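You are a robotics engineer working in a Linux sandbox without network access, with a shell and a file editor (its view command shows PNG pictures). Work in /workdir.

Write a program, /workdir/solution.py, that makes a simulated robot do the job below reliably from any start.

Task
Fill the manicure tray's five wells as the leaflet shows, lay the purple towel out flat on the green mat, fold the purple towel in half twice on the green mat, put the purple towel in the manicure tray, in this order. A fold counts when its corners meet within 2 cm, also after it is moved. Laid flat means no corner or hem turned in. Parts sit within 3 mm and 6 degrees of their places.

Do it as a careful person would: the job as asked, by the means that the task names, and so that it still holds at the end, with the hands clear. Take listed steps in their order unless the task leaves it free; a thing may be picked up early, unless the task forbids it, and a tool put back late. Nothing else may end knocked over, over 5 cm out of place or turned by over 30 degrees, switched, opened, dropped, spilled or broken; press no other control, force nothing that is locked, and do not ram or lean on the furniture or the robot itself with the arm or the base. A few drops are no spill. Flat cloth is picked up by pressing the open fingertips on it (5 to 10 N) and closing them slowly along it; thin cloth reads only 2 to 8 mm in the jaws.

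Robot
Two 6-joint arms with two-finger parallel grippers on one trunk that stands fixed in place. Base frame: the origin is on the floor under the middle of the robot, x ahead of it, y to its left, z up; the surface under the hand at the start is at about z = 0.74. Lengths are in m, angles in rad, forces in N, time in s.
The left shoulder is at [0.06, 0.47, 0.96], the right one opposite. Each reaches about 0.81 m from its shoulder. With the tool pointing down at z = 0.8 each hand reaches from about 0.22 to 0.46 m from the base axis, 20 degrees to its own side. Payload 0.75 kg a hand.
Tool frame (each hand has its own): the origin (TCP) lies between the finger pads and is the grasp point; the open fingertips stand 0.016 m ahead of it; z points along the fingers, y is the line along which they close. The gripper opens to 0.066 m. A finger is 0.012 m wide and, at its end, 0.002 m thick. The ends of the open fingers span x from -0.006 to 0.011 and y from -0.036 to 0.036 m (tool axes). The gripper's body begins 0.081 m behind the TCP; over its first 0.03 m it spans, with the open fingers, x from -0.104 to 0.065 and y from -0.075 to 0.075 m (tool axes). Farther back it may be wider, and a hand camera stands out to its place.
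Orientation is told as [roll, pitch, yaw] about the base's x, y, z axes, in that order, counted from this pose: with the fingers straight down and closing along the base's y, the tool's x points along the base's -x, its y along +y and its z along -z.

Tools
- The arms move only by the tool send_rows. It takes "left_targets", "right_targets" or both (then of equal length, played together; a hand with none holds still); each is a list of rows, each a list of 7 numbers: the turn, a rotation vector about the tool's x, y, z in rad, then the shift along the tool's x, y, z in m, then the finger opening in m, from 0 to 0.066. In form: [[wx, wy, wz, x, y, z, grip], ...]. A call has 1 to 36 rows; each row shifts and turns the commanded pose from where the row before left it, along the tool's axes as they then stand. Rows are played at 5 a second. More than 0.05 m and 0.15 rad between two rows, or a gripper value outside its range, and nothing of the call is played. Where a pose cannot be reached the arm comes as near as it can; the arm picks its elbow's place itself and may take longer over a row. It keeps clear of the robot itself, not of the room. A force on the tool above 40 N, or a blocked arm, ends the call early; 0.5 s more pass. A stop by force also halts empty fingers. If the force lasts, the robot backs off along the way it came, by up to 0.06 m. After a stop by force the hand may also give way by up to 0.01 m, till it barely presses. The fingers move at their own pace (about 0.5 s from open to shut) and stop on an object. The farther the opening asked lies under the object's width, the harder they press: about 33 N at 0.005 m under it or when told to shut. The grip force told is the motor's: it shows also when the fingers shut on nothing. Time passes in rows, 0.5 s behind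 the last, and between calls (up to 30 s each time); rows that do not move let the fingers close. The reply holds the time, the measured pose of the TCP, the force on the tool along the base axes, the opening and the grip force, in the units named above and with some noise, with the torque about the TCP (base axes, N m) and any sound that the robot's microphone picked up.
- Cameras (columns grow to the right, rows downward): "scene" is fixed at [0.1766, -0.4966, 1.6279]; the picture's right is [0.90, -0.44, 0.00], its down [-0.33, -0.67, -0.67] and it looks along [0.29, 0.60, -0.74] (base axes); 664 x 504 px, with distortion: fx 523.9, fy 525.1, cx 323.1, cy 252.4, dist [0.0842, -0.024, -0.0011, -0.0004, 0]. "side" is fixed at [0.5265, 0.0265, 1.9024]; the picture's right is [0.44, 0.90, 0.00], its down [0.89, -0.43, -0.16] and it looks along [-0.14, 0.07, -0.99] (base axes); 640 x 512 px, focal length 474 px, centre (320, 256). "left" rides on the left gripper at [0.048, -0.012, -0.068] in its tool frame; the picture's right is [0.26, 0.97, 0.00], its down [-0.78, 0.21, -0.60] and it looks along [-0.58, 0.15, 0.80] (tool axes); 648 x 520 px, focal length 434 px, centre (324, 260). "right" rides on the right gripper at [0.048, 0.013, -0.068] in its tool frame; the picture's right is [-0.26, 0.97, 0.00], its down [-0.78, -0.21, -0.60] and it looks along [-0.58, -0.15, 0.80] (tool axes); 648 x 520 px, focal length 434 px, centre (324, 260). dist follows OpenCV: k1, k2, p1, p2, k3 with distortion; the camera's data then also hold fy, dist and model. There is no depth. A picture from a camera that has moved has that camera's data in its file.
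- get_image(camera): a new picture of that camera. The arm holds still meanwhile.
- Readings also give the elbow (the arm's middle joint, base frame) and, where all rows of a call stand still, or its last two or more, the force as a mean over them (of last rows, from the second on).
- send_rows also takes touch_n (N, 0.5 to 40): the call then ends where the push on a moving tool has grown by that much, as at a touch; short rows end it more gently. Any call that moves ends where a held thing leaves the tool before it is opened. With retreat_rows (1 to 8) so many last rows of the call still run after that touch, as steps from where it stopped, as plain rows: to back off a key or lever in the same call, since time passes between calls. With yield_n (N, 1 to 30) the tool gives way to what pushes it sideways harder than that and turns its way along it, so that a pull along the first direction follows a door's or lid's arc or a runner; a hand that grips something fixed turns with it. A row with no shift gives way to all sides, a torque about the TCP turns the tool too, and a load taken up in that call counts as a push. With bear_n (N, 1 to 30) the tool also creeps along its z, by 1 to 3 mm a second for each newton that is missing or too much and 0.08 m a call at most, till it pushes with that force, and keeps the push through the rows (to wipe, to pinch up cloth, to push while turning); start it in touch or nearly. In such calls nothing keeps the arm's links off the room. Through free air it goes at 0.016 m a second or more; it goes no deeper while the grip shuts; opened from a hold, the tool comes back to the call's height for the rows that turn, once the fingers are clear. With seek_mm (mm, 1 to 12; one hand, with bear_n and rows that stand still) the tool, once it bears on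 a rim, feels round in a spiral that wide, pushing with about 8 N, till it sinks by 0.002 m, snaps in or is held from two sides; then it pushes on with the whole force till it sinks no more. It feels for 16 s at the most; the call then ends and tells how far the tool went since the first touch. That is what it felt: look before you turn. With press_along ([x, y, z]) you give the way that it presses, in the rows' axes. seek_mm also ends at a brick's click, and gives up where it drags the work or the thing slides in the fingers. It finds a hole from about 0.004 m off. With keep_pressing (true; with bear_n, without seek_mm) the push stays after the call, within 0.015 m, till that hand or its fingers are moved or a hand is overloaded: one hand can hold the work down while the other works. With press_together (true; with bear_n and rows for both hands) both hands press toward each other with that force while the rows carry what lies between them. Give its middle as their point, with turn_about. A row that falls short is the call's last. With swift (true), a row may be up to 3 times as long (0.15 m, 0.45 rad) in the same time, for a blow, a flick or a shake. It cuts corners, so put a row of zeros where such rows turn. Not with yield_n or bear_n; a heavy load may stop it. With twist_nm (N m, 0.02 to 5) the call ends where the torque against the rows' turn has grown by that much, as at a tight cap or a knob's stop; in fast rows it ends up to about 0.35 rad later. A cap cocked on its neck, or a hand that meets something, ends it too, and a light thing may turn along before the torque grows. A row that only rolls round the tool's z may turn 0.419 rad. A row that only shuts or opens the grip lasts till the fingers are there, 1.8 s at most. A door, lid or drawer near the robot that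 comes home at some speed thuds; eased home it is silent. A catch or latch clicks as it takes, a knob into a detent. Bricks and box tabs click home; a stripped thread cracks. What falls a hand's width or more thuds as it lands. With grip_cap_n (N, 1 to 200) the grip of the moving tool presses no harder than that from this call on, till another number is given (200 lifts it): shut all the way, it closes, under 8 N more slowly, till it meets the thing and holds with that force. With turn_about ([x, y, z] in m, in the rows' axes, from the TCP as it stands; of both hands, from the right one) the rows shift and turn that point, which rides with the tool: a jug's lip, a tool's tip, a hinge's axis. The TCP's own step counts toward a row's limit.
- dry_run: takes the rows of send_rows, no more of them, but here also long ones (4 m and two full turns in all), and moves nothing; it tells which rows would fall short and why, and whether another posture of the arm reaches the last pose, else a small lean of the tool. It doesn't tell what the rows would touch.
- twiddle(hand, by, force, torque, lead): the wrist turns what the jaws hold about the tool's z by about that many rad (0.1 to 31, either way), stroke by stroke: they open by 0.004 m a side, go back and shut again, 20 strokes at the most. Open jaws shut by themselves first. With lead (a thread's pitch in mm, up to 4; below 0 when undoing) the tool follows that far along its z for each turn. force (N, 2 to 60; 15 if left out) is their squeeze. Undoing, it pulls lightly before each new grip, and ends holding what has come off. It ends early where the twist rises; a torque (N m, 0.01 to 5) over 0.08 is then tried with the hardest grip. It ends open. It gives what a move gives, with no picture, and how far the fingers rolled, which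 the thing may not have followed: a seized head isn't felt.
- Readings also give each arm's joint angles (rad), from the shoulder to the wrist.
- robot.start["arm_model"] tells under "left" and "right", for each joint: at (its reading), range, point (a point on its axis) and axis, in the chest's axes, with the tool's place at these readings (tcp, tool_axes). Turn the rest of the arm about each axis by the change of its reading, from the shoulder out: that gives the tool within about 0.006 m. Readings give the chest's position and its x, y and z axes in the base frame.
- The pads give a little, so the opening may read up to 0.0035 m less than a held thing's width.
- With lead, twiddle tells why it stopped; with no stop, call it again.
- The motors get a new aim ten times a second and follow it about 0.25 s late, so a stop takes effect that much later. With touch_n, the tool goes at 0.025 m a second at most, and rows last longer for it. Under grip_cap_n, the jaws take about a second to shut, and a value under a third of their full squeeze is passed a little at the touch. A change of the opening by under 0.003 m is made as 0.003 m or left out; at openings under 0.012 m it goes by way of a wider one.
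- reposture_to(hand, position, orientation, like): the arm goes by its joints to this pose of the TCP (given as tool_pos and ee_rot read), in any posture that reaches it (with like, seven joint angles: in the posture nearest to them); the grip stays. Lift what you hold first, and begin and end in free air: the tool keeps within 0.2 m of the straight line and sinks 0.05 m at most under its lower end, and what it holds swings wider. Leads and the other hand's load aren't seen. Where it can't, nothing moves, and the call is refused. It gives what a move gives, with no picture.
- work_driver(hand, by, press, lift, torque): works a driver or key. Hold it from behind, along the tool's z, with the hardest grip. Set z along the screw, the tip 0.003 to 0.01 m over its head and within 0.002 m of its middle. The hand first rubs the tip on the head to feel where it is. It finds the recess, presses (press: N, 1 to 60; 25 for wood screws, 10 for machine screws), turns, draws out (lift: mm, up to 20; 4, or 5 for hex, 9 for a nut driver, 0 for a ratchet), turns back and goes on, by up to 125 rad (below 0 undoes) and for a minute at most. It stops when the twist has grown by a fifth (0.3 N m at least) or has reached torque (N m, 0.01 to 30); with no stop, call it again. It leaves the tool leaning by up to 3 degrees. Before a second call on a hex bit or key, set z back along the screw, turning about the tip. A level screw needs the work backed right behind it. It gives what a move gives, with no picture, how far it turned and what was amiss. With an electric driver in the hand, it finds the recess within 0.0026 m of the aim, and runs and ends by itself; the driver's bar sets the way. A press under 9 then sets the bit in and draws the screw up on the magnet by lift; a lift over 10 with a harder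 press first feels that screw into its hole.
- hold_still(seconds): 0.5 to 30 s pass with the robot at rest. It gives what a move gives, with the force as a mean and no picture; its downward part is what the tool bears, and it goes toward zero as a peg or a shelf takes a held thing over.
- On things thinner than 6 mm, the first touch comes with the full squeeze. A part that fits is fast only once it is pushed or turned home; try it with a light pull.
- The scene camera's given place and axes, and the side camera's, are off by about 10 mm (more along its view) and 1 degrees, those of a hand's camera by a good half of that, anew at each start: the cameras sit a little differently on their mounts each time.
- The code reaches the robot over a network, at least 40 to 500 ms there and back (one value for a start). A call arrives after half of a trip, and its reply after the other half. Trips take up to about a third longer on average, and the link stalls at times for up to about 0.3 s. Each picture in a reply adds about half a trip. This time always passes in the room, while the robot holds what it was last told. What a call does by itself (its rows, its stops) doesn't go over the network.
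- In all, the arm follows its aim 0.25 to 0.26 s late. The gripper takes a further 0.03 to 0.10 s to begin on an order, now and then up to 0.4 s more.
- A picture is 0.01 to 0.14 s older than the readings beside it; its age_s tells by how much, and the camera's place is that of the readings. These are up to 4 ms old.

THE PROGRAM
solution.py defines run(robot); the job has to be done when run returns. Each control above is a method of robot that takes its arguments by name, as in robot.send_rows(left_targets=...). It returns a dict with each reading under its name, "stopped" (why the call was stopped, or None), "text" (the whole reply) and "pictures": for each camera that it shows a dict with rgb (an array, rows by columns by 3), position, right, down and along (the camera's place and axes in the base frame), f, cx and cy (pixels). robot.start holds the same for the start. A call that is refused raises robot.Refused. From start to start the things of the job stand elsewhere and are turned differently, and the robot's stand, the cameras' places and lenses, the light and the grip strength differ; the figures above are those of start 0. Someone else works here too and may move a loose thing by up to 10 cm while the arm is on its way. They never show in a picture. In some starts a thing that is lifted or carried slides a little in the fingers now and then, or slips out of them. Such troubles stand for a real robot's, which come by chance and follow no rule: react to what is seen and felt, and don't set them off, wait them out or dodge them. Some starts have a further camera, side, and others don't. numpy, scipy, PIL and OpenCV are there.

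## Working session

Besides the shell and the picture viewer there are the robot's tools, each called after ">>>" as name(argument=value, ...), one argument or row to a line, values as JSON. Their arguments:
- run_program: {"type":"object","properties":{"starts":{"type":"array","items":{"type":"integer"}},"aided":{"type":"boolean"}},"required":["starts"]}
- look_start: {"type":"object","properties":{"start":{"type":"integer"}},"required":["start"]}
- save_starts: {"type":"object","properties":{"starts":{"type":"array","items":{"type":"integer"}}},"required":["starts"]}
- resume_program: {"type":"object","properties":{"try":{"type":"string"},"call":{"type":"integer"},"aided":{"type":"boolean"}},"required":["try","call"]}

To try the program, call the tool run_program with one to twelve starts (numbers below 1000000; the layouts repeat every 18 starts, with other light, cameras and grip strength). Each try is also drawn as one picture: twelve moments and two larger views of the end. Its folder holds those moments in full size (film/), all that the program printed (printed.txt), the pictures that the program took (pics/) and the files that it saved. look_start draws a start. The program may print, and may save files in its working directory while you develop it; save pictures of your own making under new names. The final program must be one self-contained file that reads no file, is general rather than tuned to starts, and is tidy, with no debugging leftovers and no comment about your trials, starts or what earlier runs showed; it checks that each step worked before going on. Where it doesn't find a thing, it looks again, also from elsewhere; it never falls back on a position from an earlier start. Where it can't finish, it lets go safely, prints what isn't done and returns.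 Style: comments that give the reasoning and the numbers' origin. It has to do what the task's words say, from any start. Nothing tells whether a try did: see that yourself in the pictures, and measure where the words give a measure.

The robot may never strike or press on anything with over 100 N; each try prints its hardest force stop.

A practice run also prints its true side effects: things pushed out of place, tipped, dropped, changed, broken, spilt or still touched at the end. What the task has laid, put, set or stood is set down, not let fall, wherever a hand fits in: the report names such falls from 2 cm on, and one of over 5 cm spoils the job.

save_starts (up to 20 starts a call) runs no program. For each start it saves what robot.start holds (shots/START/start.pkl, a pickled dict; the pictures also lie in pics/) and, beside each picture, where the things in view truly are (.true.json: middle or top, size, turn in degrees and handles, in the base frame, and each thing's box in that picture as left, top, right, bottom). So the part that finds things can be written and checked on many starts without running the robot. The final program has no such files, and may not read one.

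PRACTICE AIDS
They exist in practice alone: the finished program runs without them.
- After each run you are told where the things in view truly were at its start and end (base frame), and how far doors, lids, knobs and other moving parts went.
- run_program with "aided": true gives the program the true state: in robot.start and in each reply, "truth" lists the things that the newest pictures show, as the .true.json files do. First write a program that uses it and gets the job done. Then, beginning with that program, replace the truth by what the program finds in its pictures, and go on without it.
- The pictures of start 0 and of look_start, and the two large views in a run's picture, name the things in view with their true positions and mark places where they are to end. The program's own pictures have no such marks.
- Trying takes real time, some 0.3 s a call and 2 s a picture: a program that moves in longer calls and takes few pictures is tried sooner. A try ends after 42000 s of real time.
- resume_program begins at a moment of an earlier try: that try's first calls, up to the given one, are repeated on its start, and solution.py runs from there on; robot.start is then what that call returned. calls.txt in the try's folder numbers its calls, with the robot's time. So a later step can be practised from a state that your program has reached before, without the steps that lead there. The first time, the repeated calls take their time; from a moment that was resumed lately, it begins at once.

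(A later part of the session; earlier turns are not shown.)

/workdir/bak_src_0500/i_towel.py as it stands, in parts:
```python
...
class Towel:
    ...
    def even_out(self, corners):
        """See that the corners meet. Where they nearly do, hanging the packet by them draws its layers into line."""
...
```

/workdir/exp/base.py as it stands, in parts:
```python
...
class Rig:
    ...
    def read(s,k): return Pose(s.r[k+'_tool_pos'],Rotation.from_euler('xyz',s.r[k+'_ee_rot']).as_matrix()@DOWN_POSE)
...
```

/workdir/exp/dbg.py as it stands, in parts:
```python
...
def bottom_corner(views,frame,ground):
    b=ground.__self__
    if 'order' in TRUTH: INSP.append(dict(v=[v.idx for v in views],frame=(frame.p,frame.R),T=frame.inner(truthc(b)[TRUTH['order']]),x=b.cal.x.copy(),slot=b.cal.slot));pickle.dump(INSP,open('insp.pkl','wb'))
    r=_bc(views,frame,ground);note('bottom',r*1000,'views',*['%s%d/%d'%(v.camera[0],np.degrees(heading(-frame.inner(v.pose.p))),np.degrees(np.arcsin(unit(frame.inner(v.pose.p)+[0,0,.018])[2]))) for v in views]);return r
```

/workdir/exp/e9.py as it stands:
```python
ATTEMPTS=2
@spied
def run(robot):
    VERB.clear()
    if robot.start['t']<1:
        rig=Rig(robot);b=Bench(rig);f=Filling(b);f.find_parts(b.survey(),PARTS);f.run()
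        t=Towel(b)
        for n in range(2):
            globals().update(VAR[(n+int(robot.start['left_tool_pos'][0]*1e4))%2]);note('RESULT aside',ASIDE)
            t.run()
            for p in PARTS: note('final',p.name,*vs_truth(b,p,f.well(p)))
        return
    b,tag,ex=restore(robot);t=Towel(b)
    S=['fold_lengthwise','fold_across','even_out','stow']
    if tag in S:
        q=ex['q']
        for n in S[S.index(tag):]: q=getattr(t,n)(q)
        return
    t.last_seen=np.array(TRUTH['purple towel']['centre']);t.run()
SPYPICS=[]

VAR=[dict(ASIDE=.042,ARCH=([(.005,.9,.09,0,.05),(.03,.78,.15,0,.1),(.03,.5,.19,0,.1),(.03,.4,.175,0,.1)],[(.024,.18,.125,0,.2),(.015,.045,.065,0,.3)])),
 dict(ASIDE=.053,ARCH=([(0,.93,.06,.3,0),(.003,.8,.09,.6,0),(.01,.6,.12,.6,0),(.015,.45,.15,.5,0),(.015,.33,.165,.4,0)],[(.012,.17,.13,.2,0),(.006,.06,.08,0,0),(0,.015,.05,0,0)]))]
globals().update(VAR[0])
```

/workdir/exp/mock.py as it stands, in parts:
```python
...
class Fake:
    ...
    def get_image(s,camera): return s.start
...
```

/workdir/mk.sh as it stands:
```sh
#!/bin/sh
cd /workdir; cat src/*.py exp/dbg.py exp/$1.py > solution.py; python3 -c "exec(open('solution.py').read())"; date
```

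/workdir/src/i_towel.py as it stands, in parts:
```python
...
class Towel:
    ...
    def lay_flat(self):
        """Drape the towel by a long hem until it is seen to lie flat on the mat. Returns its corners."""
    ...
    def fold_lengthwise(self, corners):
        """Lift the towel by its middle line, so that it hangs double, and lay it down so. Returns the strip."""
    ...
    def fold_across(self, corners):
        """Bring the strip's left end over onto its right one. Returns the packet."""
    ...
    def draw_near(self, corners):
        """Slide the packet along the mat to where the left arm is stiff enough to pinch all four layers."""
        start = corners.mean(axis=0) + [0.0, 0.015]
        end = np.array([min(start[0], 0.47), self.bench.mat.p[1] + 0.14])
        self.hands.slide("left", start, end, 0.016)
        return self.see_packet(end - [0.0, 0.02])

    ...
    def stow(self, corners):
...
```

```bash
cd /workdir && cat src/h_cloth.py src/j_job.py
```

```text
# ======================================================================================
# Seeing and holding cloth
# ======================================================================================

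TOWEL = np.array([0.293, 0.396])             # width and length, measured on the flat towel
LAYER = 0.006                                # the height that each loose layer of it takes up
NIP = np.array([FINGER_MIDDLE, 0.0, TIP])    # where cloth leaves the jaws, in the tool's frame
BITE = 0.03                                  # how far inside a hem the inner fingertip comes down
HELD = 0.012                                 # most of that slides out again; this much stays in the jaws
NO_CLOTH = 0.0012                            # one layer reads 2.4 mm or more, empty jaws under 0.5 mm
RIDGE = 0.036                                # the breadth of cloth that is gathered into a ridge

# A way to take hold: what speaks against it, the line along which the jaws close, their opening,
# and the tool's poses with open and with shut jaws.
Pinch = collections.namedtuple("Pinch", "cost across opening wide shut")
NO_PINCH = Pinch(np.inf, *[None] * 4)


def crossing(point, way, other_point, other_way):
    return point + way * ((other_point - point) @ left_of(other_way)) / (way @ left_of(other_way))


def give(side, tool):
    """How much too deep a command must be to press with about 10 N. The farther an arm reaches, the softer it is."""
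    return np.interp(norm((tool.p - SHOULDER[side])[:2]), [0.3, 0.7], [0.002, 0.013])


def colour_steps(view, start, end, z, offsets):
    """How sharply the colour changes across each of some parallel lines (NaN where a line is not seen).

    The lines lie 1 mm apart, at `offsets` to the left of start-end. The weave averages out along them.
    """
    lines = np.linspace(start, end, 16)[:, None] + offsets[:, None] * left_of(unit(end - start))
    pixels = view.project(at_height(lines, z))
    profile = np.log(sample(view.rgb, pixels) + 0.02).mean(axis=0)
    steps = np.abs(ndimage.correlate1d(profile, [-0.5, -0.5, 0, 0.5, 0.5], axis=0, mode="nearest")).max(axis=1)
    return np.where(view.shows(pixels).all(axis=0), steps, np.nan)


def wedge_scores(view, patch):
    """For each cell of a level patch, how plainly two hems start there that run about along its rows and columns."""
    pixels = view.project(patch)
    image = np.log(sample(view.rgb, pixels) + 0.02).astype(np.float32)
    size, starts = image.shape[:2], []
    for angle in np.r_[-30:31:6, 60:121:6]:
        turned = cv2.getRotationMatrix2D((size[0] / 2, size[1] / 2), float(angle), 1)
        rows = cv2.blur(cv2.warpAffine(image, turned, size, borderMode=cv2.BORDER_REPLICATE), (7, 1))
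        steps = np.abs(ndimage.gaussian_filter1d(rows, 1.0, axis=0, order=1)).max(axis=2)
        # Only the crests of narrow steps count, since the shading on a curved layer is broad. The weave gives 0.003.
        edges = np.maximum(ndimage.white_tophat(steps, size=(9, 1)) - 0.003, 0)
        edges = ndimage.maximum_filter1d(edges * (steps > 0.99 * ndimage.maximum_filter1d(steps, 3, axis=0)), 3, axis=0)
        edges /= edges + 0.008   # so a faint hem on cloth counts nearly as much as a plain one on the mat
        ahead, behind = (np.min([np.roll(edges, -cell, axis=1) for cell in cells], axis=0)
                         for cells in ((2, 7, 12, 17), (-6, -10)))
        starts.append(cv2.warpAffine(ahead - behind, turned, size, flags=cv2.WARP_INVERSE_MAP | cv2.INTER_LINEAR))
    cloth = ndimage.gaussian_filter(sample(view.paint("purple").view(np.uint8), pixels), 1.0) > 0.5
    cloth, shown = ndimage.binary_fill_holes(cloth), view.shows(pixels)
    wedges = np.reshape(starts, (2, -1, *size)).max(axis=1).min(axis=0).clip(0) * (grown(cloth, 4) & shrunk(shown, 4))
    # A corner that barely peeps out has no hems to speak of, but it leaves less than half of a small disc purple.
    share = cv2.filter2D(cloth.astype(np.float32), -1, disc(6) / disc(6).sum())
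    tips = 7 * (0.48 - share) * (cloth & shrunk(shown, 8) & (share > 0.15))
    return np.maximum(wedges, ndimage.maximum_filter(tips, 3))


def find_corners(views, frame):
    """The corners of stacked layers, in a frame that stands near them with its x and y axes about along their hems."""
    grid = Grid((-0.04, -0.04), (0.07, 0.07), 0.0005)
    heights = np.arange(MAT_Z + 0.001 - frame.p[2], 0.022, 0.0015)
    places = np.vstack([at_height(grid.xy[4:-30:2, 4:-30:2].reshape(-1, 2), z) for z in heights])
    eyes, scores = [frame.inner(view.pose.p) for view in views], []
    for view, eye in zip(views, eyes):
        wedges = ndimage.gaussian_filter(wedge_scores(view, frame.outer(at_height(grid.xy, 0.0))), 1.0)
        scores.append(sample(wedges, grid.cells(eye + (places - eye) * eye[2] / (eye[2] - places[:, 2:]))))
    scores, found = np.array(scores), []
    while True:
        joint = [0.4, 0.6] @ np.sort(scores, axis=0)[:2]   # a corner must show in all views, or plainly in all but one
        if joint.max() < 0.24:                             # wrinkles, and hems that only seem to cross, stay below this
            break
        found.append(places[joint.argmax()])
        offsets = places - found[-1]
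        scores[:, norm(offsets * [1, 1, 0.8]) < 0.005] = 0
        for ray, score in zip(found[-1] - eyes, scores):
            aside = (offsets - ray * offsets[:, 2:] / ray[2])[:, :2]
            # What lies on the same ray is accounted for now, and what lies under this layer cannot be seen.
            score[(norm(aside) < 0.003) | ((aside.min(axis=1) > -0.001) & (offsets[:, 2] < -LAYER))] = 0
    return np.reshape(found, (-1, 3))


def bottom_corner(views, frame, ground):
    """The corner of the lowest layer in that frame: the tip of the patch of ground that no view shows bare."""
    spots = Grid((-0.02, -0.02), (0.06, 0.06), 0.0005).xy
    floor = ground(frame.outer([0.04, 0.04, 0.0]))[2]
    points, votes = at_height(frame.outer(at_height(spots, 0.0)), floor + 0.0015), []
    for view in views:
        pixels, rays = view.project(points), view.pose.p - points
        # A ray that has left the compartment by the time it is as high as the brim is cut off by it.
        seen = view.shows(pixels) & (np.abs(ground(points + rays * 0.016 / rays[..., 2:])[..., 2] - floor) < 0.003)
        # Even in the shade and in the ground's glow the cloth has more blue than green; mat and wood have less.
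        votes.append(seen * np.sign(sample(view.rgb, pixels) @ [0.0, -1.05, 1.0]))
    patches = blobs(grown(shrunk((np.min(votes, axis=0) >= 0) & (np.max(votes, axis=0) > 0), 2), 2), 1000)
    if not patches:
        raise Setback("its bottom corner is not to be seen")
    covered = spots[patches[0]]
    return covered[np.argsort(covered.sum(axis=1))[:10]].mean(axis=0) - 0.001   # blur rounds the tip off by that much


class Footprint:
    """The ground that the towel covers: the places that look purple in every view that shows them."""

    def __init__(self, views, z=MAT_Z + LAYER / 2):
        self.views, self.z, self.grid = views, z, Grid(*WORK_AREA, 0.002)
        masks = [ndimage.binary_fill_holes(view.paint("purple")) for view in views]
        purple = painted_share(views, masks, at_height(self.grid.xy, z), 1) > 0.8
        patches = blobs(grown(shrunk(grown(purple, 3), 4), 1), 1000)   # closes slits and drops slivers
        if not patches:
            raise Setback("the towel is not to be seen there")
        self.mask = ndimage.binary_fill_holes(patches[0])
        self.area = self.mask.sum() * self.grid.cell ** 2
        self.middle = self.grid.xy[self.mask].mean(axis=0)
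        self.outline = self.grid.points(outlines(self.mask, 1.0)[0][0])

    def rim(self):
        """Spots all round, a little outside the outline."""
        return self.grid.points(outlines(grown(self.mask, 5))[0][0][::12])

    def corners(self, reach=14):
        """The outline's pointed places as (point, direction into the cloth, angle), sharpest first."""
        ring = self.outline
        before, after = (unit(np.roll(ring, shift, axis=0) - ring) for shift in (reach, -reach))
        inward = unit(before + after)
        convex = self.covers(ring + 0.008 * inward)
        angles = np.where(convex, np.arccos(np.clip((before * after).sum(axis=1), -1, 1)), np.pi)
        peaks = np.flatnonzero((angles == ndimage.minimum_filter1d(angles, reach + 1, mode="wrap")) & (angles < 2.7))
        return [(ring[i], inward[i], angles[i]) for i in sorted(peaks, key=angles.__getitem__)]

    def corner_near(self, corner, *ways):
        """Where two sides of the outline meet that run from about `corner` in about these directions."""
        for _ in range(3):
            sides = []
            for way in ways:
                along, aside = (self.outline - corner) @ way, (self.outline - corner) @ left_of(way)
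                # The tip itself is left out, since it may be rounded or stand up.
                near = (along > 0.018) & (along < 0.07) & (np.abs(aside) < np.minimum(0.8 * along, 0.04))
                slope, start = np.polyfit(along[near], aside[near], 1) if near.sum() > 10 else (0.0, 0.0)
                sides += [corner + start * left_of(way), way + np.clip(slope, -0.4, 0.4) * left_of(way)]
            corner = crossing(*sides)
        return corner

    def quad(self):
        """The corners of a four-sided outline, anticlockwise from the near right one."""
        box = cv2.boxPoints(cv2.minAreaRect(self.outline.astype(np.float32))).astype(float)
        box = box[np.argsort([heading(corner - box.mean(axis=0)) for corner in box])]
        return np.array([self.corner_near(box[i], unit(box[i - 1] - box[i]), unit(box[i - 3] - box[i])) for i in range(4)])

    def oblong(self, size, play):
        """The corners, once the outline is found to be a rectangle of this size with no more than `play` sticking out."""
        corners = self.quad()
        excess = np.sort(norm(corners - np.roll(corners, -1, axis=0))) - np.repeat(size, 2)
        # The bend of a fold may take up nearly 3 cm of a side.
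        if excess.min() < -0.028 or max(excess.max(), np.abs(hull_gap(self.outline, corners)).max()) > play:
            raise Setback("it does not lie neatly folded")
        return corners

    def covers(self, points):
        return sample(self.mask.view(np.uint8), self.grid.cells(points)) > 0.5

    def hem_share(self, start, end):
        """Along how much (0 to 1) of the line between two points an edge is to be seen."""
        stops, offsets = np.linspace(start, end, 15)[1:-1], np.arange(-0.02, 0.02, 0.001)
        steps = np.array([[colour_steps(view, a, b, self.z + LAYER, offsets).max() for view in self.views]
                          for a, b in zip(stops, stops[1:])])
        # Plain cloth gives steps of 0.03, a hem 0.3 and more; a shadow's edge is in few of the views.
        return np.mean(2 * (steps > 0.1).sum(axis=1) > np.isfinite(steps).sum(axis=1))


class Hands:
    """Pinching, carrying and letting go of cloth. Places are those of the nip between the fingertips."""

    def __init__(self, bench):
        self.bench, self.rig = bench, bench.rig
        self.holding = {}   # side -> the hand's yaw less the heading of the finger that came down on the cloth
        self.blanks = {side: self.rig.look(side) for side in SHOULDER}
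        for view in self.blanks.values():   # these only tell what a camera would see past the open fingers
            view.hidden[:] = False
            self.rig.hide_fingers(view, OPEN)

    def nip(self, side):
        return self.rig.aim[side].outer(NIP)

    def lean(self, side):
        """The level vector towards which, and by whose length, the fingers are swung from straight down."""
        fingers = self.rig.aim[side].R[:, 2]
        return unit(fingers[:2]) * np.arccos(np.clip(-fingers[2], -1, 1))

    def yaw(self, side):
        """Where the hand's camera would face if the fingers were swung straight down."""
        swing = tool_axes(0.0, norm(self.lean(side)), heading(self.lean(side))) @ DOWN_POSE
        return heading(-swing.T @ self.rig.aim[side].R[:, 0])

    def pose_at(self, side, point, yaw, lean=(0.0, 0.0)):
        """The hand with its nip at a point, leaning as nearly as wanted as the arm's reach lets it."""
        way = outward(side, point)[:2]
        most = min(1.5, 0.78 + 4 * max(0.0, point[2] - MAT_Z - 0.01))   # more, and the hand's body would touch down
        for share in (1.0, 0.8, 0.6, 0.4, 0.2, 0.0):
            for extra in np.arange(0, 1.6, 0.04):
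                swing = np.multiply(lean, share * np.clip(1.3 - extra, 0, 1)) + extra * way
                R = tool_axes(yaw, min(norm(swing), most), heading(swing))
                tool = Pose(point - R @ NIP, R)
                if self.bench.allows(side, tool, 0.01):
                    # A lean that is merely wished for must not straighten the wrist or come near anything.
                    q = joints_for(side, tool)
                    if not share or (q[4] * np.cos(q[3]) > 0.3 and self.bench.gap(arm_points(side, tool), ground=False) > 0.015):
                        return tool
                    break
        raise Setback("the towel would have to go beyond the arm's reach")

    # ---- taking hold ----

    @staticmethod
    def astride(toe, across, R, opening, roll):
        """The tool with its outer fingertip at `toe`, rolled so that the inner one is the higher."""
        R = turn(-roll * at_height(left_of(across), 0.0)) @ R
        return Pose(toe + R[:, 1] * np.sign(R[:2, 1] @ across) * opening / 2 - R @ NIP, R)

    def pinch_plan(self, side, edge, inward, layers=1, slack=0.5, ending=None):
        """The best way to pinch an edge of the cloth.

        The jaws close along `inward`, or up to `slack` radians off it. The inner fingertip pins the
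        cloth and stays put; the outer one slides along the ground and turns the hem up. `ending` is
        the heading that the inner finger is to get later, for which the wrist must have room.
        """
        def fits(tool, width):
            return self.bench.allows(side, tool, 0.008) and self.bench.room(side, tool, width, ["tray"], touching=True) > 0.004

        bite, margin = BITE + 0.01 * min(layers - 1, 2), 0.006 + 0.002 * layers
        opening = bite + margin
        roll = 0.004 * (layers - 1) / opening   # pressed layers are 4 mm thick
        best = NO_PINCH
        for off in sorted(np.linspace(-slack, slack, 1 + 2 * int(np.ceil(slack / 0.13))), key=abs):
            across = towards(heading(inward) + off)
            pin = edge + inward * bite
            level = self.bench.ground([pin, pin - across * opening])[:, 2].max()
            bearing = heading(outward(side, pin)) - (0 if ending is None else wrap(ending - heading(inward)) / 2)
            yaw = bearing + wrap(heading(across) + np.pi / 2 - bearing, np.pi)
            for lean in np.arange(0, 0.8, 0.06) * np.sign(towards(yaw) @ outward(side, pin)[:2]):
                cost = abs(off) + 0.6 * lean ** 2
                if cost >= best.cost:
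                    break
                R = tool_axes(yaw, lean, yaw)
                wide = self.astride(at_height(pin - across * opening, level), across, R, opening, roll)
                shut = self.astride(at_height(pin, level + min(0.6 * roll * opening, 0.003)), across, R, 0.0, 1.5 * roll)
                if fits(wide, opening) and fits(shut, 0.0):
                    best = Pinch(cost, across, opening, wide, shut)
        return best

    def ridge_plan(self, side, point, across):
        """A plan like that for gathering a ridge at a point, with both fingertips on the cloth."""
        bearing = heading(outward(side, point))
        yaw = bearing + wrap(heading(across) + np.pi / 2 - bearing, np.pi)
        for lean in np.arange(0.3, 0.8, 0.06):
            R = tool_axes(yaw, lean, yaw)
            tool = Pose(self.bench.ground(point) - R @ NIP, R)
            if self.bench.allows(side, tool, 0.008):
                return Pinch(0.6 * lean ** 2, across, RIDGE, tool, tool)
        return NO_PINCH

    def pinch(self, plans):
        """Carry out a pinch plan with each named hand, and lift the cloth a little."""
        rig = self.rig
        if any(plan is NO_PINCH for plan in plans.values()):
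            raise Setback("that part of the towel is out of reach")
        _, across, openings, wide, shut = (dict(zip(plans, part)) for part in zip(*plans.values()))
        idle = {side: self.bench.hub(side) for side in SHOULDER.keys() - plans.keys() - self.holding.keys()}
        if idle:
            self.bench.travel(idle)
        self.bench.travel({side: tool.shifted(UP * 0.09) for side, tool in wide.items()}, TABLE_Z + 0.16, grips=openings)
        rig.creep({side: tool.shifted(UP * 0.03) for side, tool in wide.items()}, [0.5, 1.0])
        heights = self.press_down(wide, 0.03)
        self.spy("down", plans)
        rig.follow({side: [shut[side].shifted(UP * heights[side])] for side in plans}, 0.002,
                   grips={side: 0.0 for side in plans}, rest=3, grip_cap_n=200)
        self.holding.update({side: wrap(self.yaw(side) - heading(across[side])) for side in plans})
        self.spy("shut", plans)
        for side in plans:
            rig.trim[side][:] = 0
        rig.follow({side: [shut[side].shifted(UP * 0.045)] for side in plans}, 0.012)
        self.spy("up", plans)
        self.check_hold()

    def press_down(self, tools, height):
        """Lower the hands step by step from a height above these poses until they press. Returns the last heights."""
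        gives = {side: give(side, tool) for side, tool in tools.items()}
        heights, going = dict.fromkeys(tools, height), list(tools)
        while going:
            heights.update({side: max(heights[side] - 1.4 * gives[side], -gives[side]) for side in going})
            self.rig.follow({side: [tools[side].shifted(UP * heights[side])] for side in going}, 0.008)
            # Cloth that is thicker than was thought ends it early.
            going = [side for side in going if heights[side] > -gives[side] and self.rig.miss(side)[5] > -1.8 * gives[side]]
        return heights

    def check_hold(self):
        if any(self.rig.width(side) < NO_CLOTH for side in self.holding):
            raise Setback("the towel is not in the fingers")

    def spy(self, tag, sides):
        pass

    # ---- carrying ----

    def carry(self, paths, faces=None, leans=None, step=0.025, rest=0):
        """Take the nips through their lists of points.

        On the way each hand swings evenly to its lean, and turns until the finger that came
        down on the cloth is on the side that `faces` gives as a heading.
        """
        poses = {}
        for side, path in paths.items():
            line = np.vstack([self.nip(side), path])
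            shares = np.linspace(0, 1, 1 + len(path) * max(1, 8 // len(path)))[1:]
            points = np.array([np.interp(shares, np.linspace(0, 1, len(line)), axis) for axis in line.T]).T
            # Counted from the arm's own direction, the yaw never passes through the wrist's stop.
            first = last = wrap(self.yaw(side) - heading(outward(side, line[0])))
            if faces:
                last += wrap(faces[side] + self.holding[side] - heading(outward(side, line[-1])) - first)
            last = np.clip(last, -2.7, 2.7)
            lean, new_lean = self.lean(side), leans[side] if leans else 0.0
            poses[side] = [self.pose_at(side, point, heading(outward(side, point)) + first + share * (last - first),
                                        lean + share * (new_lean - lean)) for point, share in zip(points, shares)]
        self.rig.follow(poses, step, rest=rest)
        self.check_hold()

    def slide(self, side, start, end, height):
        """Press the open fingertips on a pile of cloth, which is then this high, and draw it along the mat."""
        rig = self.rig
        tools = [self.pose_at(side, at_height(point, MAT_Z + height), heading(start - end))
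                 for point in np.linspace(start, end, 9)]
        self.bench.travel({side: tools[0].shifted(UP * 0.09), OTHER[side]: self.bench.hub(OTHER[side])}, TABLE_Z + 0.16)
        rig.creep({side: tools[0].shifted(UP * 0.03)}, [0.5, 1.0])
        self.press_down({side: tools[0]}, 0.03)
        rig.follow({side: [tool.shifted(-UP * give(side, tool)) for tool in tools[1:]]}, 0.015)
        rig.trim[side][:] = 0
        rig.move(side, tools[-1].shifted(UP * 0.09))

    def settle(self, points):
        """Bring the nips the last few centimetres to their points, as exactly as may be."""
        for side in points:
            self.rig.retrim(side)
        self.rig.creep({side: self.pose_at(side, point, self.yaw(side), self.lean(side)) for side, point in points.items()},
                       [0.6, 1.0], 0.01)
        self.spy("laid", points)

    def let_go(self, backs):
        """Open the named hands and draw each away along its level direction, then up."""
        rig = self.rig
        rig.set_jaws({side: [min(OPEN, max(0.0, rig.width(side)) + 0.018)] for side in backs})
        for side in backs:
            self.holding.pop(side, None)
            rig.trim[side][5] = max(rig.trim[side][5], 0.0) + 0.008   # friction now works the other way
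        self.spy("open", backs)
        rig.follow({side: [rig.aim[side].shifted(at_height(0.025 * back, z)) for z in (0.025, 0.09)]
                    for side, back in backs.items()}, 0.015)
        rig.set_jaws({side: [OPEN] for side in backs})

    # ---- looking ----

    def glance(self, spots, views, distance):
        """One more registered view by each free hand, from where it best shows the spots least seen so far."""
        bench, spots = self.bench, at_height(spots, MAT_Z)
        need = 0.2 ** sum((view.shows(view.project(spots)) for view in views), np.zeros(len(spots)))
        free = [side for side in SHOULDER if side not in self.holding]
        free.sort(key=lambda side: norm(spots.mean(axis=0) - SHOULDER[side]))
        goals, lookers = {}, []
        for side in free:
            other = goals.get(OTHER[side], None if OTHER[side] in free else self.rig.aim[OTHER[side]])
            posts = (tool for tool in self._posts(side, spots, need / need.sum(), distance, views)
                     if other is None or bench.apart(side, tool, other) > 0.07)
            goals[side] = next(posts, None)
            lookers += [side] * bool(goals[side])
            goals[side] = goals[side] or bench.hub(side)
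        bench.travel(goals, rest=1)
        fresh = [self.rig.look(side) for side in lookers]
        if fresh:
            bench.register(fresh)
        return fresh

    def close_posts(self, side, point, inward):
        """Three poses, well apart, from which a hand sees a corner of the cloth from near by and from outside."""
        bench, posts = self.bench, []
        for offset, lean in itertools.product(np.arange(-2.4, 2.5, 0.4), (-0.25, 0.0, 0.3)):
            tools = (bench.viewpoint(side, point, heading(inward) + offset, distance, lean) for distance in (0.17, 0.2, 0.24, 0.3))
            for tool in itertools.islice(filter(None, tools), 1):
                ray = (tool @ self.rig.cal.mount[side]).p - point
                if bench.gap(np.linspace(point, point + ray, 20), ["tray"], ground=False) > 0.01:
                    posts.append((tool, unit(ray), 5 * norm(ray) + abs(unit(ray)[:2] @ inward + 0.45) - unit(ray)[2]))
        if len(posts) < 3:
            raise Setback("its corners cannot be looked at")
        best = min(itertools.combinations(posts, 3), key=lambda three: np.mean([cost for _, _, cost in three])
                   - min(0.45, *(norm(a[1] - b[1]) for a, b in itertools.combinations(three, 2))))
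        return [(side, tool) for tool, _, _ in best]

    def low_posts(self, point, inward):
        """Hands and poses that look in under the layers at a corner: about along each hem, and in between."""
        def posts(bearing):
            # At a slope of 0.42 rad the view just clears the tray's brim. The window is the angle from the fingers.
            for slope, side, off, window, distance in itertools.product(
                    (0.42, 0.52, 0.62), SHOULDER, (0.0, -0.2, 0.2, -0.35, 0.35), (0.4, 0.6), (0.16, 0.2)):
                R = tool_axes(bearing + off, np.pi / 2 - slope - window, bearing + off)
                ray = distance * unit([-np.tan(window), -0.1 * MIRROR[side], 1.0])
                tool = Pose(point - R @ (ray + self.rig.cal.mount[side].p), R)
                if self.bench.allows(side, tool, 0.02) and self.bench.room(side, tool) > 0.018:
                    yield side, tool

        return [post for off in (-1.0, 0.0, 1.0) for post in itertools.islice(posts(heading(inward) + off), 1)]

    def _posts(self, side, spots, weights, distance, views):
        """Poses to look from, best first: steep, near, clear of the fingers, and soon got to."""
        blank, middle, posts = self.blanks[side], (spots.mean(axis=0) + weights @ spots) / 2, []
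        for yaw in heading(outward(side, middle)) + np.arange(-2.5, 2.6, 0.5):
            for lean, more in ((-0.2, 0.0), (0.15, 0.08), (0.45, 0.0), (0.5, 0.15)):
                tool = self.bench.viewpoint(side, middle, yaw, distance + more, lean)
                if tool is None or tool.p[1] * MIRROR[side] > -0.02:   # each hand keeps to its own side
                    continue
                camera = tool @ self.rig.cal.mount[side]
                if all(norm(camera.p - view.pose.p) > 0.25 * distance for view in views):
                    pixels, rays = blank.project(spots, camera), camera.p - spots
                    clear = np.all([blank.shows(pixels + [margin, 10], 20) for margin in (-15, 15)], axis=0)
                    worth = weights @ (clear * unit(rays)[:, 2] * np.sqrt(distance / norm(rays)))
                    posts.append((worth - 0.04 * norm(self.rig.aim[side].twist_to(tool)[:3]), tool))
        return [tool for _, tool in sorted(posts, key=lambda post: -post[0])]


# ======================================================================================
# The job
# ======================================================================================

def run(robot):
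    troubles = (Setback, Failure, robot.Refused)
    bench = Bench(Rig(robot))
    worker = filling = Filling(bench)
    undone = "filling the wells, and laying out, folding and putting away the towel"
    try:
        filling.run()
        undone = "laying out, folding and putting away the towel"
        worker = Towel(bench)
        worker.run()
        worker, undone = filling, "keeping the parts in their wells"
        filling.check()   # the towel passed close by them
        print("Done: the wells are filled, and the towel lies folded in the tray.")
    except troubles as trouble:
        print(f"Not done: {undone} ({trouble}).")
        with contextlib.suppress(*troubles):
            worker.put_down()
    with contextlib.suppress(*troubles):
        bench.travel({side: bench.hub(side) for side in SHOULDER})
```

```bash
cd /workdir && (S="0 3" timeout 500 python3 - < exp/mock.py | tail -12); ./mk.sh e22; df -h /workdir | tail -1
```

```text
Traceback (most recent call last):
  File "<stdin>", line 59, in <module>
AttributeError: 'Towel' object has no attribute 'even_out'. Did you mean: 'open_out'?

start 0 0.461 0.17 t 0 cpu 0
Traceback (most recent call last):
  File "<stdin>", line 59, in <module>
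AttributeError: 'Towel' object has no attribute 'even_out'. Did you mean: 'open_out'?

start 3 0.561 0.07 t 0 cpu 0
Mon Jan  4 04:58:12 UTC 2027
/dev/vda        252G  6.3G   75G   8% /
```

```bash
cd /workdir && sed -n 40,70p exp/mock.py
```

```text
    st,seen=load(st_i);rb=Fake(st);rig=Rig(rb);B=Bench(rig);t0=time.time()
    mx,my=seen['green matT']['top'][:2];tr=seen['manicure tray']
    rig.cal.put('mat',np.array([mx,my,0]));rig.cal.put('tray',np.r_[tr['centre'][:2],np.radians(tr['yaw'])])
    B.places={p:B.tray@p.well for p in PARTS}
    T=Towel(B);T.last_seen=np.array(seen['purple towel']['centre']);far=min(mx+.146,.685);y=my-.01;e=my-.185;x1=max(mx-.025,.46);sg=(-1)**st_i
    W=np.array([[.06,.24],[-.15,.05],[-.11,.01],[-.17,-.07],[.06,-.22]])*[1,sg]+[mx,.04]
    Footprint.hem_share=lambda s,a,b:float(min(norm(a-W[3]),norm(b-W[3]))<.02 or s.area>.1)
    c=B.tray.outer([[x,yy,0] for x,yy in((-.105,-.1),(.043,-.1),(.043,.1),(-.105,.1))])[:,:2]
    Q=[shape(np.array(seen['purple towel']['corners'])[:,:2]),shape(W),box(far-.26,far,y-.198,y+.198),box(far-.293,far,y-.198,y+.198),box(x1-.137,x1+.01,my-.19,my+.213),box(x1-.137,x1+.01,e,e+.2),box(x1-.137,x1+.01,my+.02,my+.22),box(x1-.127,x1+.02,my+.02,my+.22),shape(c)]
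    x=T.open_ground[0]
    Q2=[shape([[x,.03*g],[x-.08,-.07*g],[x,-.25*g],[x+.08,-.07*g]]) for g in(1,-1)]+[box(x1-.137,x1+.01,e,e+.2)]*4
    def see(spots,d=.4,z=0): T.hands.glance(np.array(spots),[],d);return Q.pop(0)
    def see_end(p,r,z=0): T.hands.glance(round_about(p,r),[],.28);return Q2.pop(0)
    T.see=see;T.see_end=see_end;L=[.36,.47];h0=T.hang
    def hang(k):
        try:h0(k)
        except Setback as ex: assert 'hang' in str(ex),ex
        return L.pop(0)
    T.hang=hang;MM[:]=[.02,.01,.01]
    try: T.stow(*T.even_out(T.draw_near(T.fold_across(T.fold_lengthwise(T.lay_flat())))))
    except Exception: print(traceback.format_exc()[-700:])
    print('start',st_i,mx,my,'t %.0f cpu %.0f'%(rb.t,time.time()-t0))
    for k,v in rb.worst.items(): print('   ',*k,v)
```

```bash
cd /workdir && sed -n 25,39p exp/mock.py
```

```text
def box(x0,x1,y0,y1): return shape([[x0,y0],[x1,y0],[x1,y1],[x0,y1]])
Bench.register=Bench.tray_in_place=lambda s,v:True
MM=[]
def find_corners(v,f): return np.array([[0,0,0],[0,.004,-.004],[.003,MM.pop(0),.01]])
Footprint.covers0=Footprint.covers;Footprint.covers=lambda s,p:s.covers0(p) if np.ndim(p)>1 else False
_cp=Hands.close_posts
def cp(s,k,p,w):
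    r=_cp(s,k,p,w);R=[(t@s.rig.cal.mount[k]).p-p for t in r]
    if os.environ.get('V')=='2' and p[1]>.35:print(p,w,[[(s.bench.viewpoint(k,p,heading(w)+o,d,0) is not None)*1 for d in (.17,.2,.24,.3)] for o in np.arange(-1.6,1.7,.4)],s.bench.gap(p[None],['tray'],False))
    if os.environ.get('V'):print('   posts',k,*['az%d el%d d%d;'%(np.degrees(wrap(heading(-x)-heading(w))),np.degrees(np.arcsin(unit(x)[2])),norm(x)*1000) for x in R])
    return r
Hands.close_posts=cp
if 'ARCH' in globals():
    exec('VAR='+open('exp/e9.py').read().split('VAR=')[1]);globals().update(VAR[int(os.environ.get('A',0))])
for st_i in map(int,os.environ['S'].split()):
```

```bash
cd /workdir && python3 - <<'E'
s=open('exp/mock.py').read()
s=s.replace("T.stow(*T.even_out(T.draw_near(T.fold_across(T.fold_lengthwise(T.lay_flat())))))","T.stow(T.draw_near(T.fold_across(T.fold_lengthwise(T.lay_flat()))))")
s=s.replace("MM[:]=[.02,.01,.01]","MM[:]=[.01,.01,.01]").replace("MM=[]\n","MM=[]\ndef bottom_corner(v,f,g): return np.array([.002,.006])\n")
open('exp/mock.py','w').write(s)
E
S="0 3 7" timeout 550 python3 - < exp/mock.py | tail -22
```

```text
start 0 0.461 0.17 t 1 cpu 0
Traceback (most recent call last):
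  File "<stdin>", line 60, in <module>
  File "<string>", line 2366, in lay_flat
  File "<stdin>", line 52, in see
  File "<string>", line 2227, in glance
  File "<string>", line 1269, in travel
  File "<string>", line 834, in refresh_command
AttributeError: 'Fake' object has no attribute 'reposture_to'

start 3 0.561 0.07 t 1 cpu 0
Traceback (most recent call last):
  File "<stdin>", line 60, in <module>
  File "<string>", line 2366, in lay_flat
  File "<stdin>", line 52, in see
  File "<string>", line 2227, in glance
  File "<string>", line 1269, in travel
  File "<string>", line 834, in refresh_command
AttributeError: 'Fake' object has no attribute 'reposture_to'

start 7 0.461 0.07 t 1 cpu 0
```

```bash
cd /workdir && sed -n 1,22p exp/mock.py | cut -c1-220; cat src/d_rig.py
```

```text
from dev import *
import time,sys,traceback
exec(lib());ATTEMPTS=1
np.set_printoptions(precision=3,suppress=True,linewidth=200)
class Fake:
    class Refused(Exception): pass
    def __init__(s,st):
        s.start=st;s.r={k:v for k,v in st.items() if k!='pictures'};s.p={k:read_pose(st,k) for k in SHOULDER};s.t=0;s.worst={};s.tag=''
    def send_rows(s,**kw):
        n=0;T={k:kw[k+'_targets'] for k in SHOULDER if k+'_targets' in kw};n=len(next(iter(T.values())))
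        tag='/'.join(f.name for f in traceback.extract_stack()[1:-3])[-45:]
        for i in range(n):
            for k in T:
                r=np.array(T[k][i]);assert norm(r[:3])<=.15 and norm(r[3:6])<=.05 and 0<=r[6]<=.066,r
                q0=joints_for(k,s.p[k]);s.p[k]=s.p[k]@Pose(r[3:6],turn(r[:3]));s.r[k+'_width']=max(r[6],.008)
                q=joints_for(k,s.p[k])
                for nm,val,lim in(('room',B.room(k,s.p[k],r[6],['tray'],True),.004),('jump',-abs(q-q0).max(),-.7),('reach',reachable(k,s.p[k],-.004,RESERVE+.01)*1.,.5),('apart',B.apart(k,s.p[k],s.p[OTHER[k]]),.04)):
                    if val<lim: s.worst[nm,k,tag]=min(s.worst.get((nm,k,tag),9),round(float(val),3))
                s.r[k+'_joint angles']=np.insert(q,2,0);s.r[k+'_tool_pos']=s.p[k].p;s.r[k+'_ee_rot']=Rotation.from_matrix(s.p[k].R@DOWN_POSE).as_euler('xyz')
        s.t+=n/5+.6;s.r['stopped']=None;return dict(s.r)
    def get_image(s,camera): return s.start
def shape(P):


# ======================================================================================
# Moving the arms
# ======================================================================================

OTHER = {"left": "right", "right": "left"}
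SOFTNESS = np.array([0, 0.0025, 0.0023, 0.023, 0.01, 0])   # rad per N m by which each joint reads off its command


class Setback(Exception):
    """A step went wrong in a way that a fresh look and a new attempt may mend."""


class Failure(Exception):
    """The job cannot be finished."""


def box_points(low, high, spacing):
    """Points that cover the surface of a box."""
    axes = [np.linspace(a, b, max(2, int(round((b - a) / spacing)) + 1)) for a, b in zip(low, high)]
    points = np.stack(np.meshgrid(*axes), axis=-1).reshape(-1, 3)
    return points[np.any((points == low) | (points == high), axis=1)]


def finger_points():
    points = []
    for z in (0.016, 0.010, 0.003, -0.005, -0.014, -0.024, -0.034, -0.045, -0.057, -0.07):
        x0, x1, y0, y1 = (np.interp(-z, -FINGER[:, 0], FINGER[:, i]) for i in range(1, 5))
        points += [[x, y, z] for x in np.linspace(x0, x1, 2 + int((x1 - x0) / 0.011)) for y in (y0, y1)]
    return np.array(points)


# The rigid parts of a hand in its tool frame, measured in the other hand's pictures:
# rail, motor and wrist, the bracket on one side, the camera on the other.
HAND_BOXES = (((-0.025, -0.075, -0.105), (0.025, 0.075, -0.081)), ((-0.035, -0.035, -0.235), (0.035, 0.035, -0.105)),
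              ((-0.106, -0.028, -0.148), (-0.05, 0.028, -0.103)), ((0.04, -0.025, -0.092), (0.066, 0.025, -0.068)))
HAND_POINTS = np.vstack([box_points(low, high, 0.024) for low, high in HAND_BOXES])
FINGER_POINTS = finger_points()
ELBOW_POINTS = 0.06 * np.vstack([np.eye(3)[:2], -np.eye(3)[:2]])


def jaw_points(width):
    one = FINGER_POINTS + [0, width / 2, 0]
    return np.vstack([one, one * [1, -1, 1]])


def arm_points(side, tool):
    """Points on the hand, without its fingers, on the forearm's underside and flanks, and round the elbow."""
    q = joints_for(side, tool)
    elbow = SHOULDER[side] + turn_z(MIRROR[side] * q[0]) @ turn([0, q[1], 0]) @ UPPER_ARM
    spine = np.linspace(tool.outer([0, 0, -HAND]), elbow, 10)[:7]
    flank = 0.04 * at_height(left_of(outward(side, elbow)), 0.0)
    return np.vstack([tool.outer(HAND_POINTS), spine - 0.035 * UP, spine + flank, spine - flank, elbow + ELBOW_POINTS])


def box_distance(points, low, high):
    beyond = np.maximum(np.asarray(low) - points, points - np.asarray(high))
    return norm(np.maximum(beyond, 0)) + np.minimum(beyond.max(axis=-1), 0)


class Rig:
    """The robot, driven by true tool poses in the table's frame."""

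    def __init__(self, robot):
        self.robot, self.reply = robot, robot.start
        self.cal = Calibration(robot.start)
        self.fixed_cameras = [name for name in robot.start["pictures"] if name not in SHOULDER]
        self.command = {side: read_pose(self.reply, side) for side in SHOULDER}   # rows count from this
        self.aim = dict(self.command)                          # where each tool is meant to be
        self.trim = {side: np.zeros(6) for side in SHOULDER}   # extra command that overcomes friction
        self.grip = {side: OPEN for side in SHOULDER}
        self.adrift = set(SHOULDER)                            # arms whose command is only guessed
        self.gains = {}

    # ---- sensing ----

    def tool(self, side):
        return self.cal.true_tool(side, read_pose(self.reply, side), read_joints(self.reply, side))

    def width(self, side):
        return self.reply[side + "_width"]

    def look(self, camera, picture=None):
        picture = picture or self.robot.get_image(camera=camera)["pictures"][camera]
        view = View(camera, picture, self.gains.get(camera))
        self.gains[camera] = view.gains
        if camera in SHOULDER:
            view.joints = read_joints(self.reply, camera)
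            self.hide_fingers(view, self.width(camera))
        view.pose, view.tray = self.cal.camera_pose(view), self.cal.frame("tray")
        for side in SHOULDER.keys() - {camera}:
            self._hide_arm(view, side)
        return view

    def hide_fingers(self, view, width):
        for sign in (-1, 1):
            for i in range(4):
                corners = view.project(finger_corners(FINGER[i:i + 2], width, sign), self.cal.mount[view.camera])
                view.hidden |= grown(hull_mask(view.shape, corners), 3 if i == 0 else 8)

    def _hide_arm(self, view, side):
        tool = self.tool(side)
        joints = joint_frames(side, read_joints(self.reply, side))[0]
        cube = box_points([-0.045] * 3, [0.045] * 3, 1)
        solids = [tool.outer(box_points(low, high, 1)) for low, high in HAND_BOXES]
        solids += [tool.outer(finger_corners(FINGER, self.width(side), sign)) for sign in (-1, 1)]
        solids += [np.vstack([cube + joints[i], cube + joints[i + 1]]) for i in (1, 2)]
        mask = np.zeros(view.shape, bool)
        for solid in solids:
            if view.pose.inner(solid)[:, 2].min() > 0.03:
                mask |= hull_mask(view.shape, view.project(solid))
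        view.hidden |= grown(mask, 3)

    # ---- moving ----

    def follow(self, paths, step=0.03, grips=None, rest=0, **options):
        """Take one or both tools through their lists of poses, in step with each other.

        `step` is the most metres per row, `grips` the openings to reach evenly on the way,
        and `rest` the number of still rows at the end.
        """
        for side in paths:
            if read_joints(self.reply, side)[2] < JOINT_LOW[2]:   # the elbow is straight, or bent the wrong way
                self.refresh_command(side, 0.04)
        lines = {side: [self.command[side]] + [self._command_for(side, pose) for pose in path] for side, path in paths.items()}
        # Rows that each leg needs; a row may turn by 0.15 rad at the most.
        legs = np.max([[max(norm(b.p - a.p) / step, norm(a.twist_to(b)[:3]) / min(0.14, 8 * step), 1e-6)
                        for a, b in zip(line, line[1:])] for line in lines.values()], axis=0)
        stops = np.r_[0, np.cumsum(legs)]
        count = int(np.ceil(stops[-1]))
        progress = np.interp(np.linspace(0, stops[-1], count + 1), stops, np.arange(len(stops)))
        rows = {}
        for side, line in lines.items():
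            poses = [line[int(s)].blend(line[min(int(s) + 1, len(line) - 1)], s % 1) for s in progress]
            poses[1:-1] = [drawn_in(side, pose) for pose in poses[1:-1]]
            openings = np.interp(progress[1:], [0, len(line) - 1], [self.grip[side], {**self.grip, **(grips or {})}[side]])
            moves = [a.inv() @ b for a, b in zip(poses, poses[1:])]
            rows[side] = [[*turn_of(move.R), *move.p, opening] for move, opening in zip(moves, openings)]
            rows[side] += [[0.0] * 6 + [openings[-1]]] * rest
            self.command[side], self.aim[side] = line[-1], paths[side][-1]
        self._play(rows, options)

    def _command_for(self, side, tool):
        """What to command so that the tool is at a pose once the arm has sagged under its weight."""
        read = self.cal.reading_for(side, tool)
        q = joints_for(side, read)
        frames = joint_frames(side, q)
        sag = frames[2].twist_to(joint_frames(side, q + SOFTNESS * gravity_torques(*frames))[2])
        return within_reach(side, read.nudged(self.trim[side] - sag))

    def set_jaws(self, openings, **options):
        """Run each named hand's jaws through its list of openings; the arms hold still."""
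        self._play({side: [[0.0] * 6 + [opening] for opening in series] for side, series in openings.items()}, options)

    def _play(self, rows, options):
        for first in range(0, len(next(iter(rows.values()))), 36):   # a call takes 36 rows at the most
            targets = {side + "_targets": np.array(part[first:first + 36], float).tolist() for side, part in rows.items()}
            self.reply = self.robot.send_rows(**targets, **options)
            self.grip.update({side: targets[side + "_targets"][-1][6] for side in rows})
            short = [key for key in self.reply if "out of reach" in key]
            if self.reply["stopped"] or short:
                for side in rows:
                    self.command[side], self.aim[side] = read_pose(self.reply, side), self.tool(side)
                    self.trim[side][:] = 0
                    self.adrift.add(side)
                if self.reply["stopped"]:
                    raise Setback(f"the move was stopped: {self.reply['stopped']}")

    def move(self, side, pose, step=0.03, **options):
        self.follow({side: [pose]}, step, **options)

    def refresh_command(self, side, spare=0.004):
        """Make the commanded pose known by naming it outright, with that much of the arm's stretch to spare."""
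        pose = within_reach(side, drawn_in(side, self.command[side], spare))
        with contextlib.suppress(self.robot.Refused):   # the guess is good to a centimetre, which the trim makes up for
            self.reply = self.robot.reposture_to(
                hand=side, position=pose.p.tolist(), like=np.insert(joints_for(side, pose), 2, 0.0).tolist(),
                orientation=Rotation.from_matrix(pose.R @ DOWN_POSE).as_euler("xyz").tolist())
            self.command[side] = read_pose(self.reply, side) if self.reply["stopped"] else pose
            self.adrift = self.adrift | {side} if self.reply["stopped"] else self.adrift - {side}

    def miss(self, side):
        """The twist from where the tool is to where it is meant to be."""
        return self.tool(side).twist_to(self.aim[side])

    def retrim(self, side, gain=0.85):
        """Lean the command against the soft joints' lag, for the moves that follow."""
        limit = np.r_[[0.06] * 3, [0.025] * 3]
        self.trim[side] = np.clip(self.trim[side] + gain * self.miss(side), -limit, limit)

    def creep(self, goals, shares, step=0.02):
        """Go straight to the goals in stages, and trim after each.

        Friction holds a joint back by the same amount as long as it keeps its direction,
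        so what one stage measures is right for the next.
        """
        starts = dict(self.aim)
        for share in shares:
            self.follow({side: [starts[side].blend(goal, share)] for side, goal in goals.items()}, step)
            for side in goals:
                self.retrim(side)
```

```bash
cd /workdir && python3 - <<'E'
s=open('exp/mock.py').read()
s=s.replace("    def get_image(s,camera)","    def reposture_to(s,**k): s.r['stopped']=None;return dict(s.r)\n    def get_image(s,camera)")
open('exp/mock.py','w').write(s)
E
S="0 3 7" timeout 550 python3 - < exp/mock.py | tail -22
```

```text
  File "<string>", line 2633, in stow
  File "<string>", line 2576, in loose_corners
  File "<stdin>", line 34, in cp
TypeError: unsupported operand type(s) for @: 'tuple' and 'Pose'

start 0 0.461 0.17 t 310 cpu 8
Traceback (most recent call last):
  File "<stdin>", line 61, in <module>
  File "<string>", line 2633, in stow
  File "<string>", line 2576, in loose_corners
  File "<stdin>", line 34, in cp
TypeError: unsupported operand type(s) for @: 'tuple' and 'Pose'

start 3 0.561 0.07 t 302 cpu 9
Traceback (most recent call last):
  File "<stdin>", line 61, in <module>
  File "<string>", line 2633, in stow
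  File "<string>", line 2576, in loose_corners
  File "<stdin>", line 34, in cp
TypeError: unsupported operand type(s) for @: 'tuple' and 'Pose'

start 7 0.461 0.07 t 303 cpu 8
```

```bash
cd /workdir && sed -i 's/for t in r\]/for _,t in r]/' exp/mock.py && S="0 3 7 1 9" timeout 550 python3 - < exp/mock.py | tail -22; ./mk.sh e22
```

```text
  File "<string>", line 2646, in stow
Setback: it hangs over the tray's brim

start 3 0.561 0.07 t 387 cpu 12
Traceback (most recent call last):
  File "<stdin>", line 61, in <module>
  File "<string>", line 2646, in stow
Setback: it hangs over the tray's brim

start 7 0.461 0.07 t 389 cpu 12
Traceback (most recent call last):
  File "<stdin>", line 61, in <module>
  File "<string>", line 2646, in stow
Setback: it hangs over the tray's brim

start 1 0.511 0.12 t 395 cpu 13
Traceback (most recent call last):
  File "<stdin>", line 61, in <module>
  File "<string>", line 2646, in stow
Setback: it hangs over the tray's brim

start 9 0.511 0.07 t 391 cpu 12
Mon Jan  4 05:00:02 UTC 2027
```

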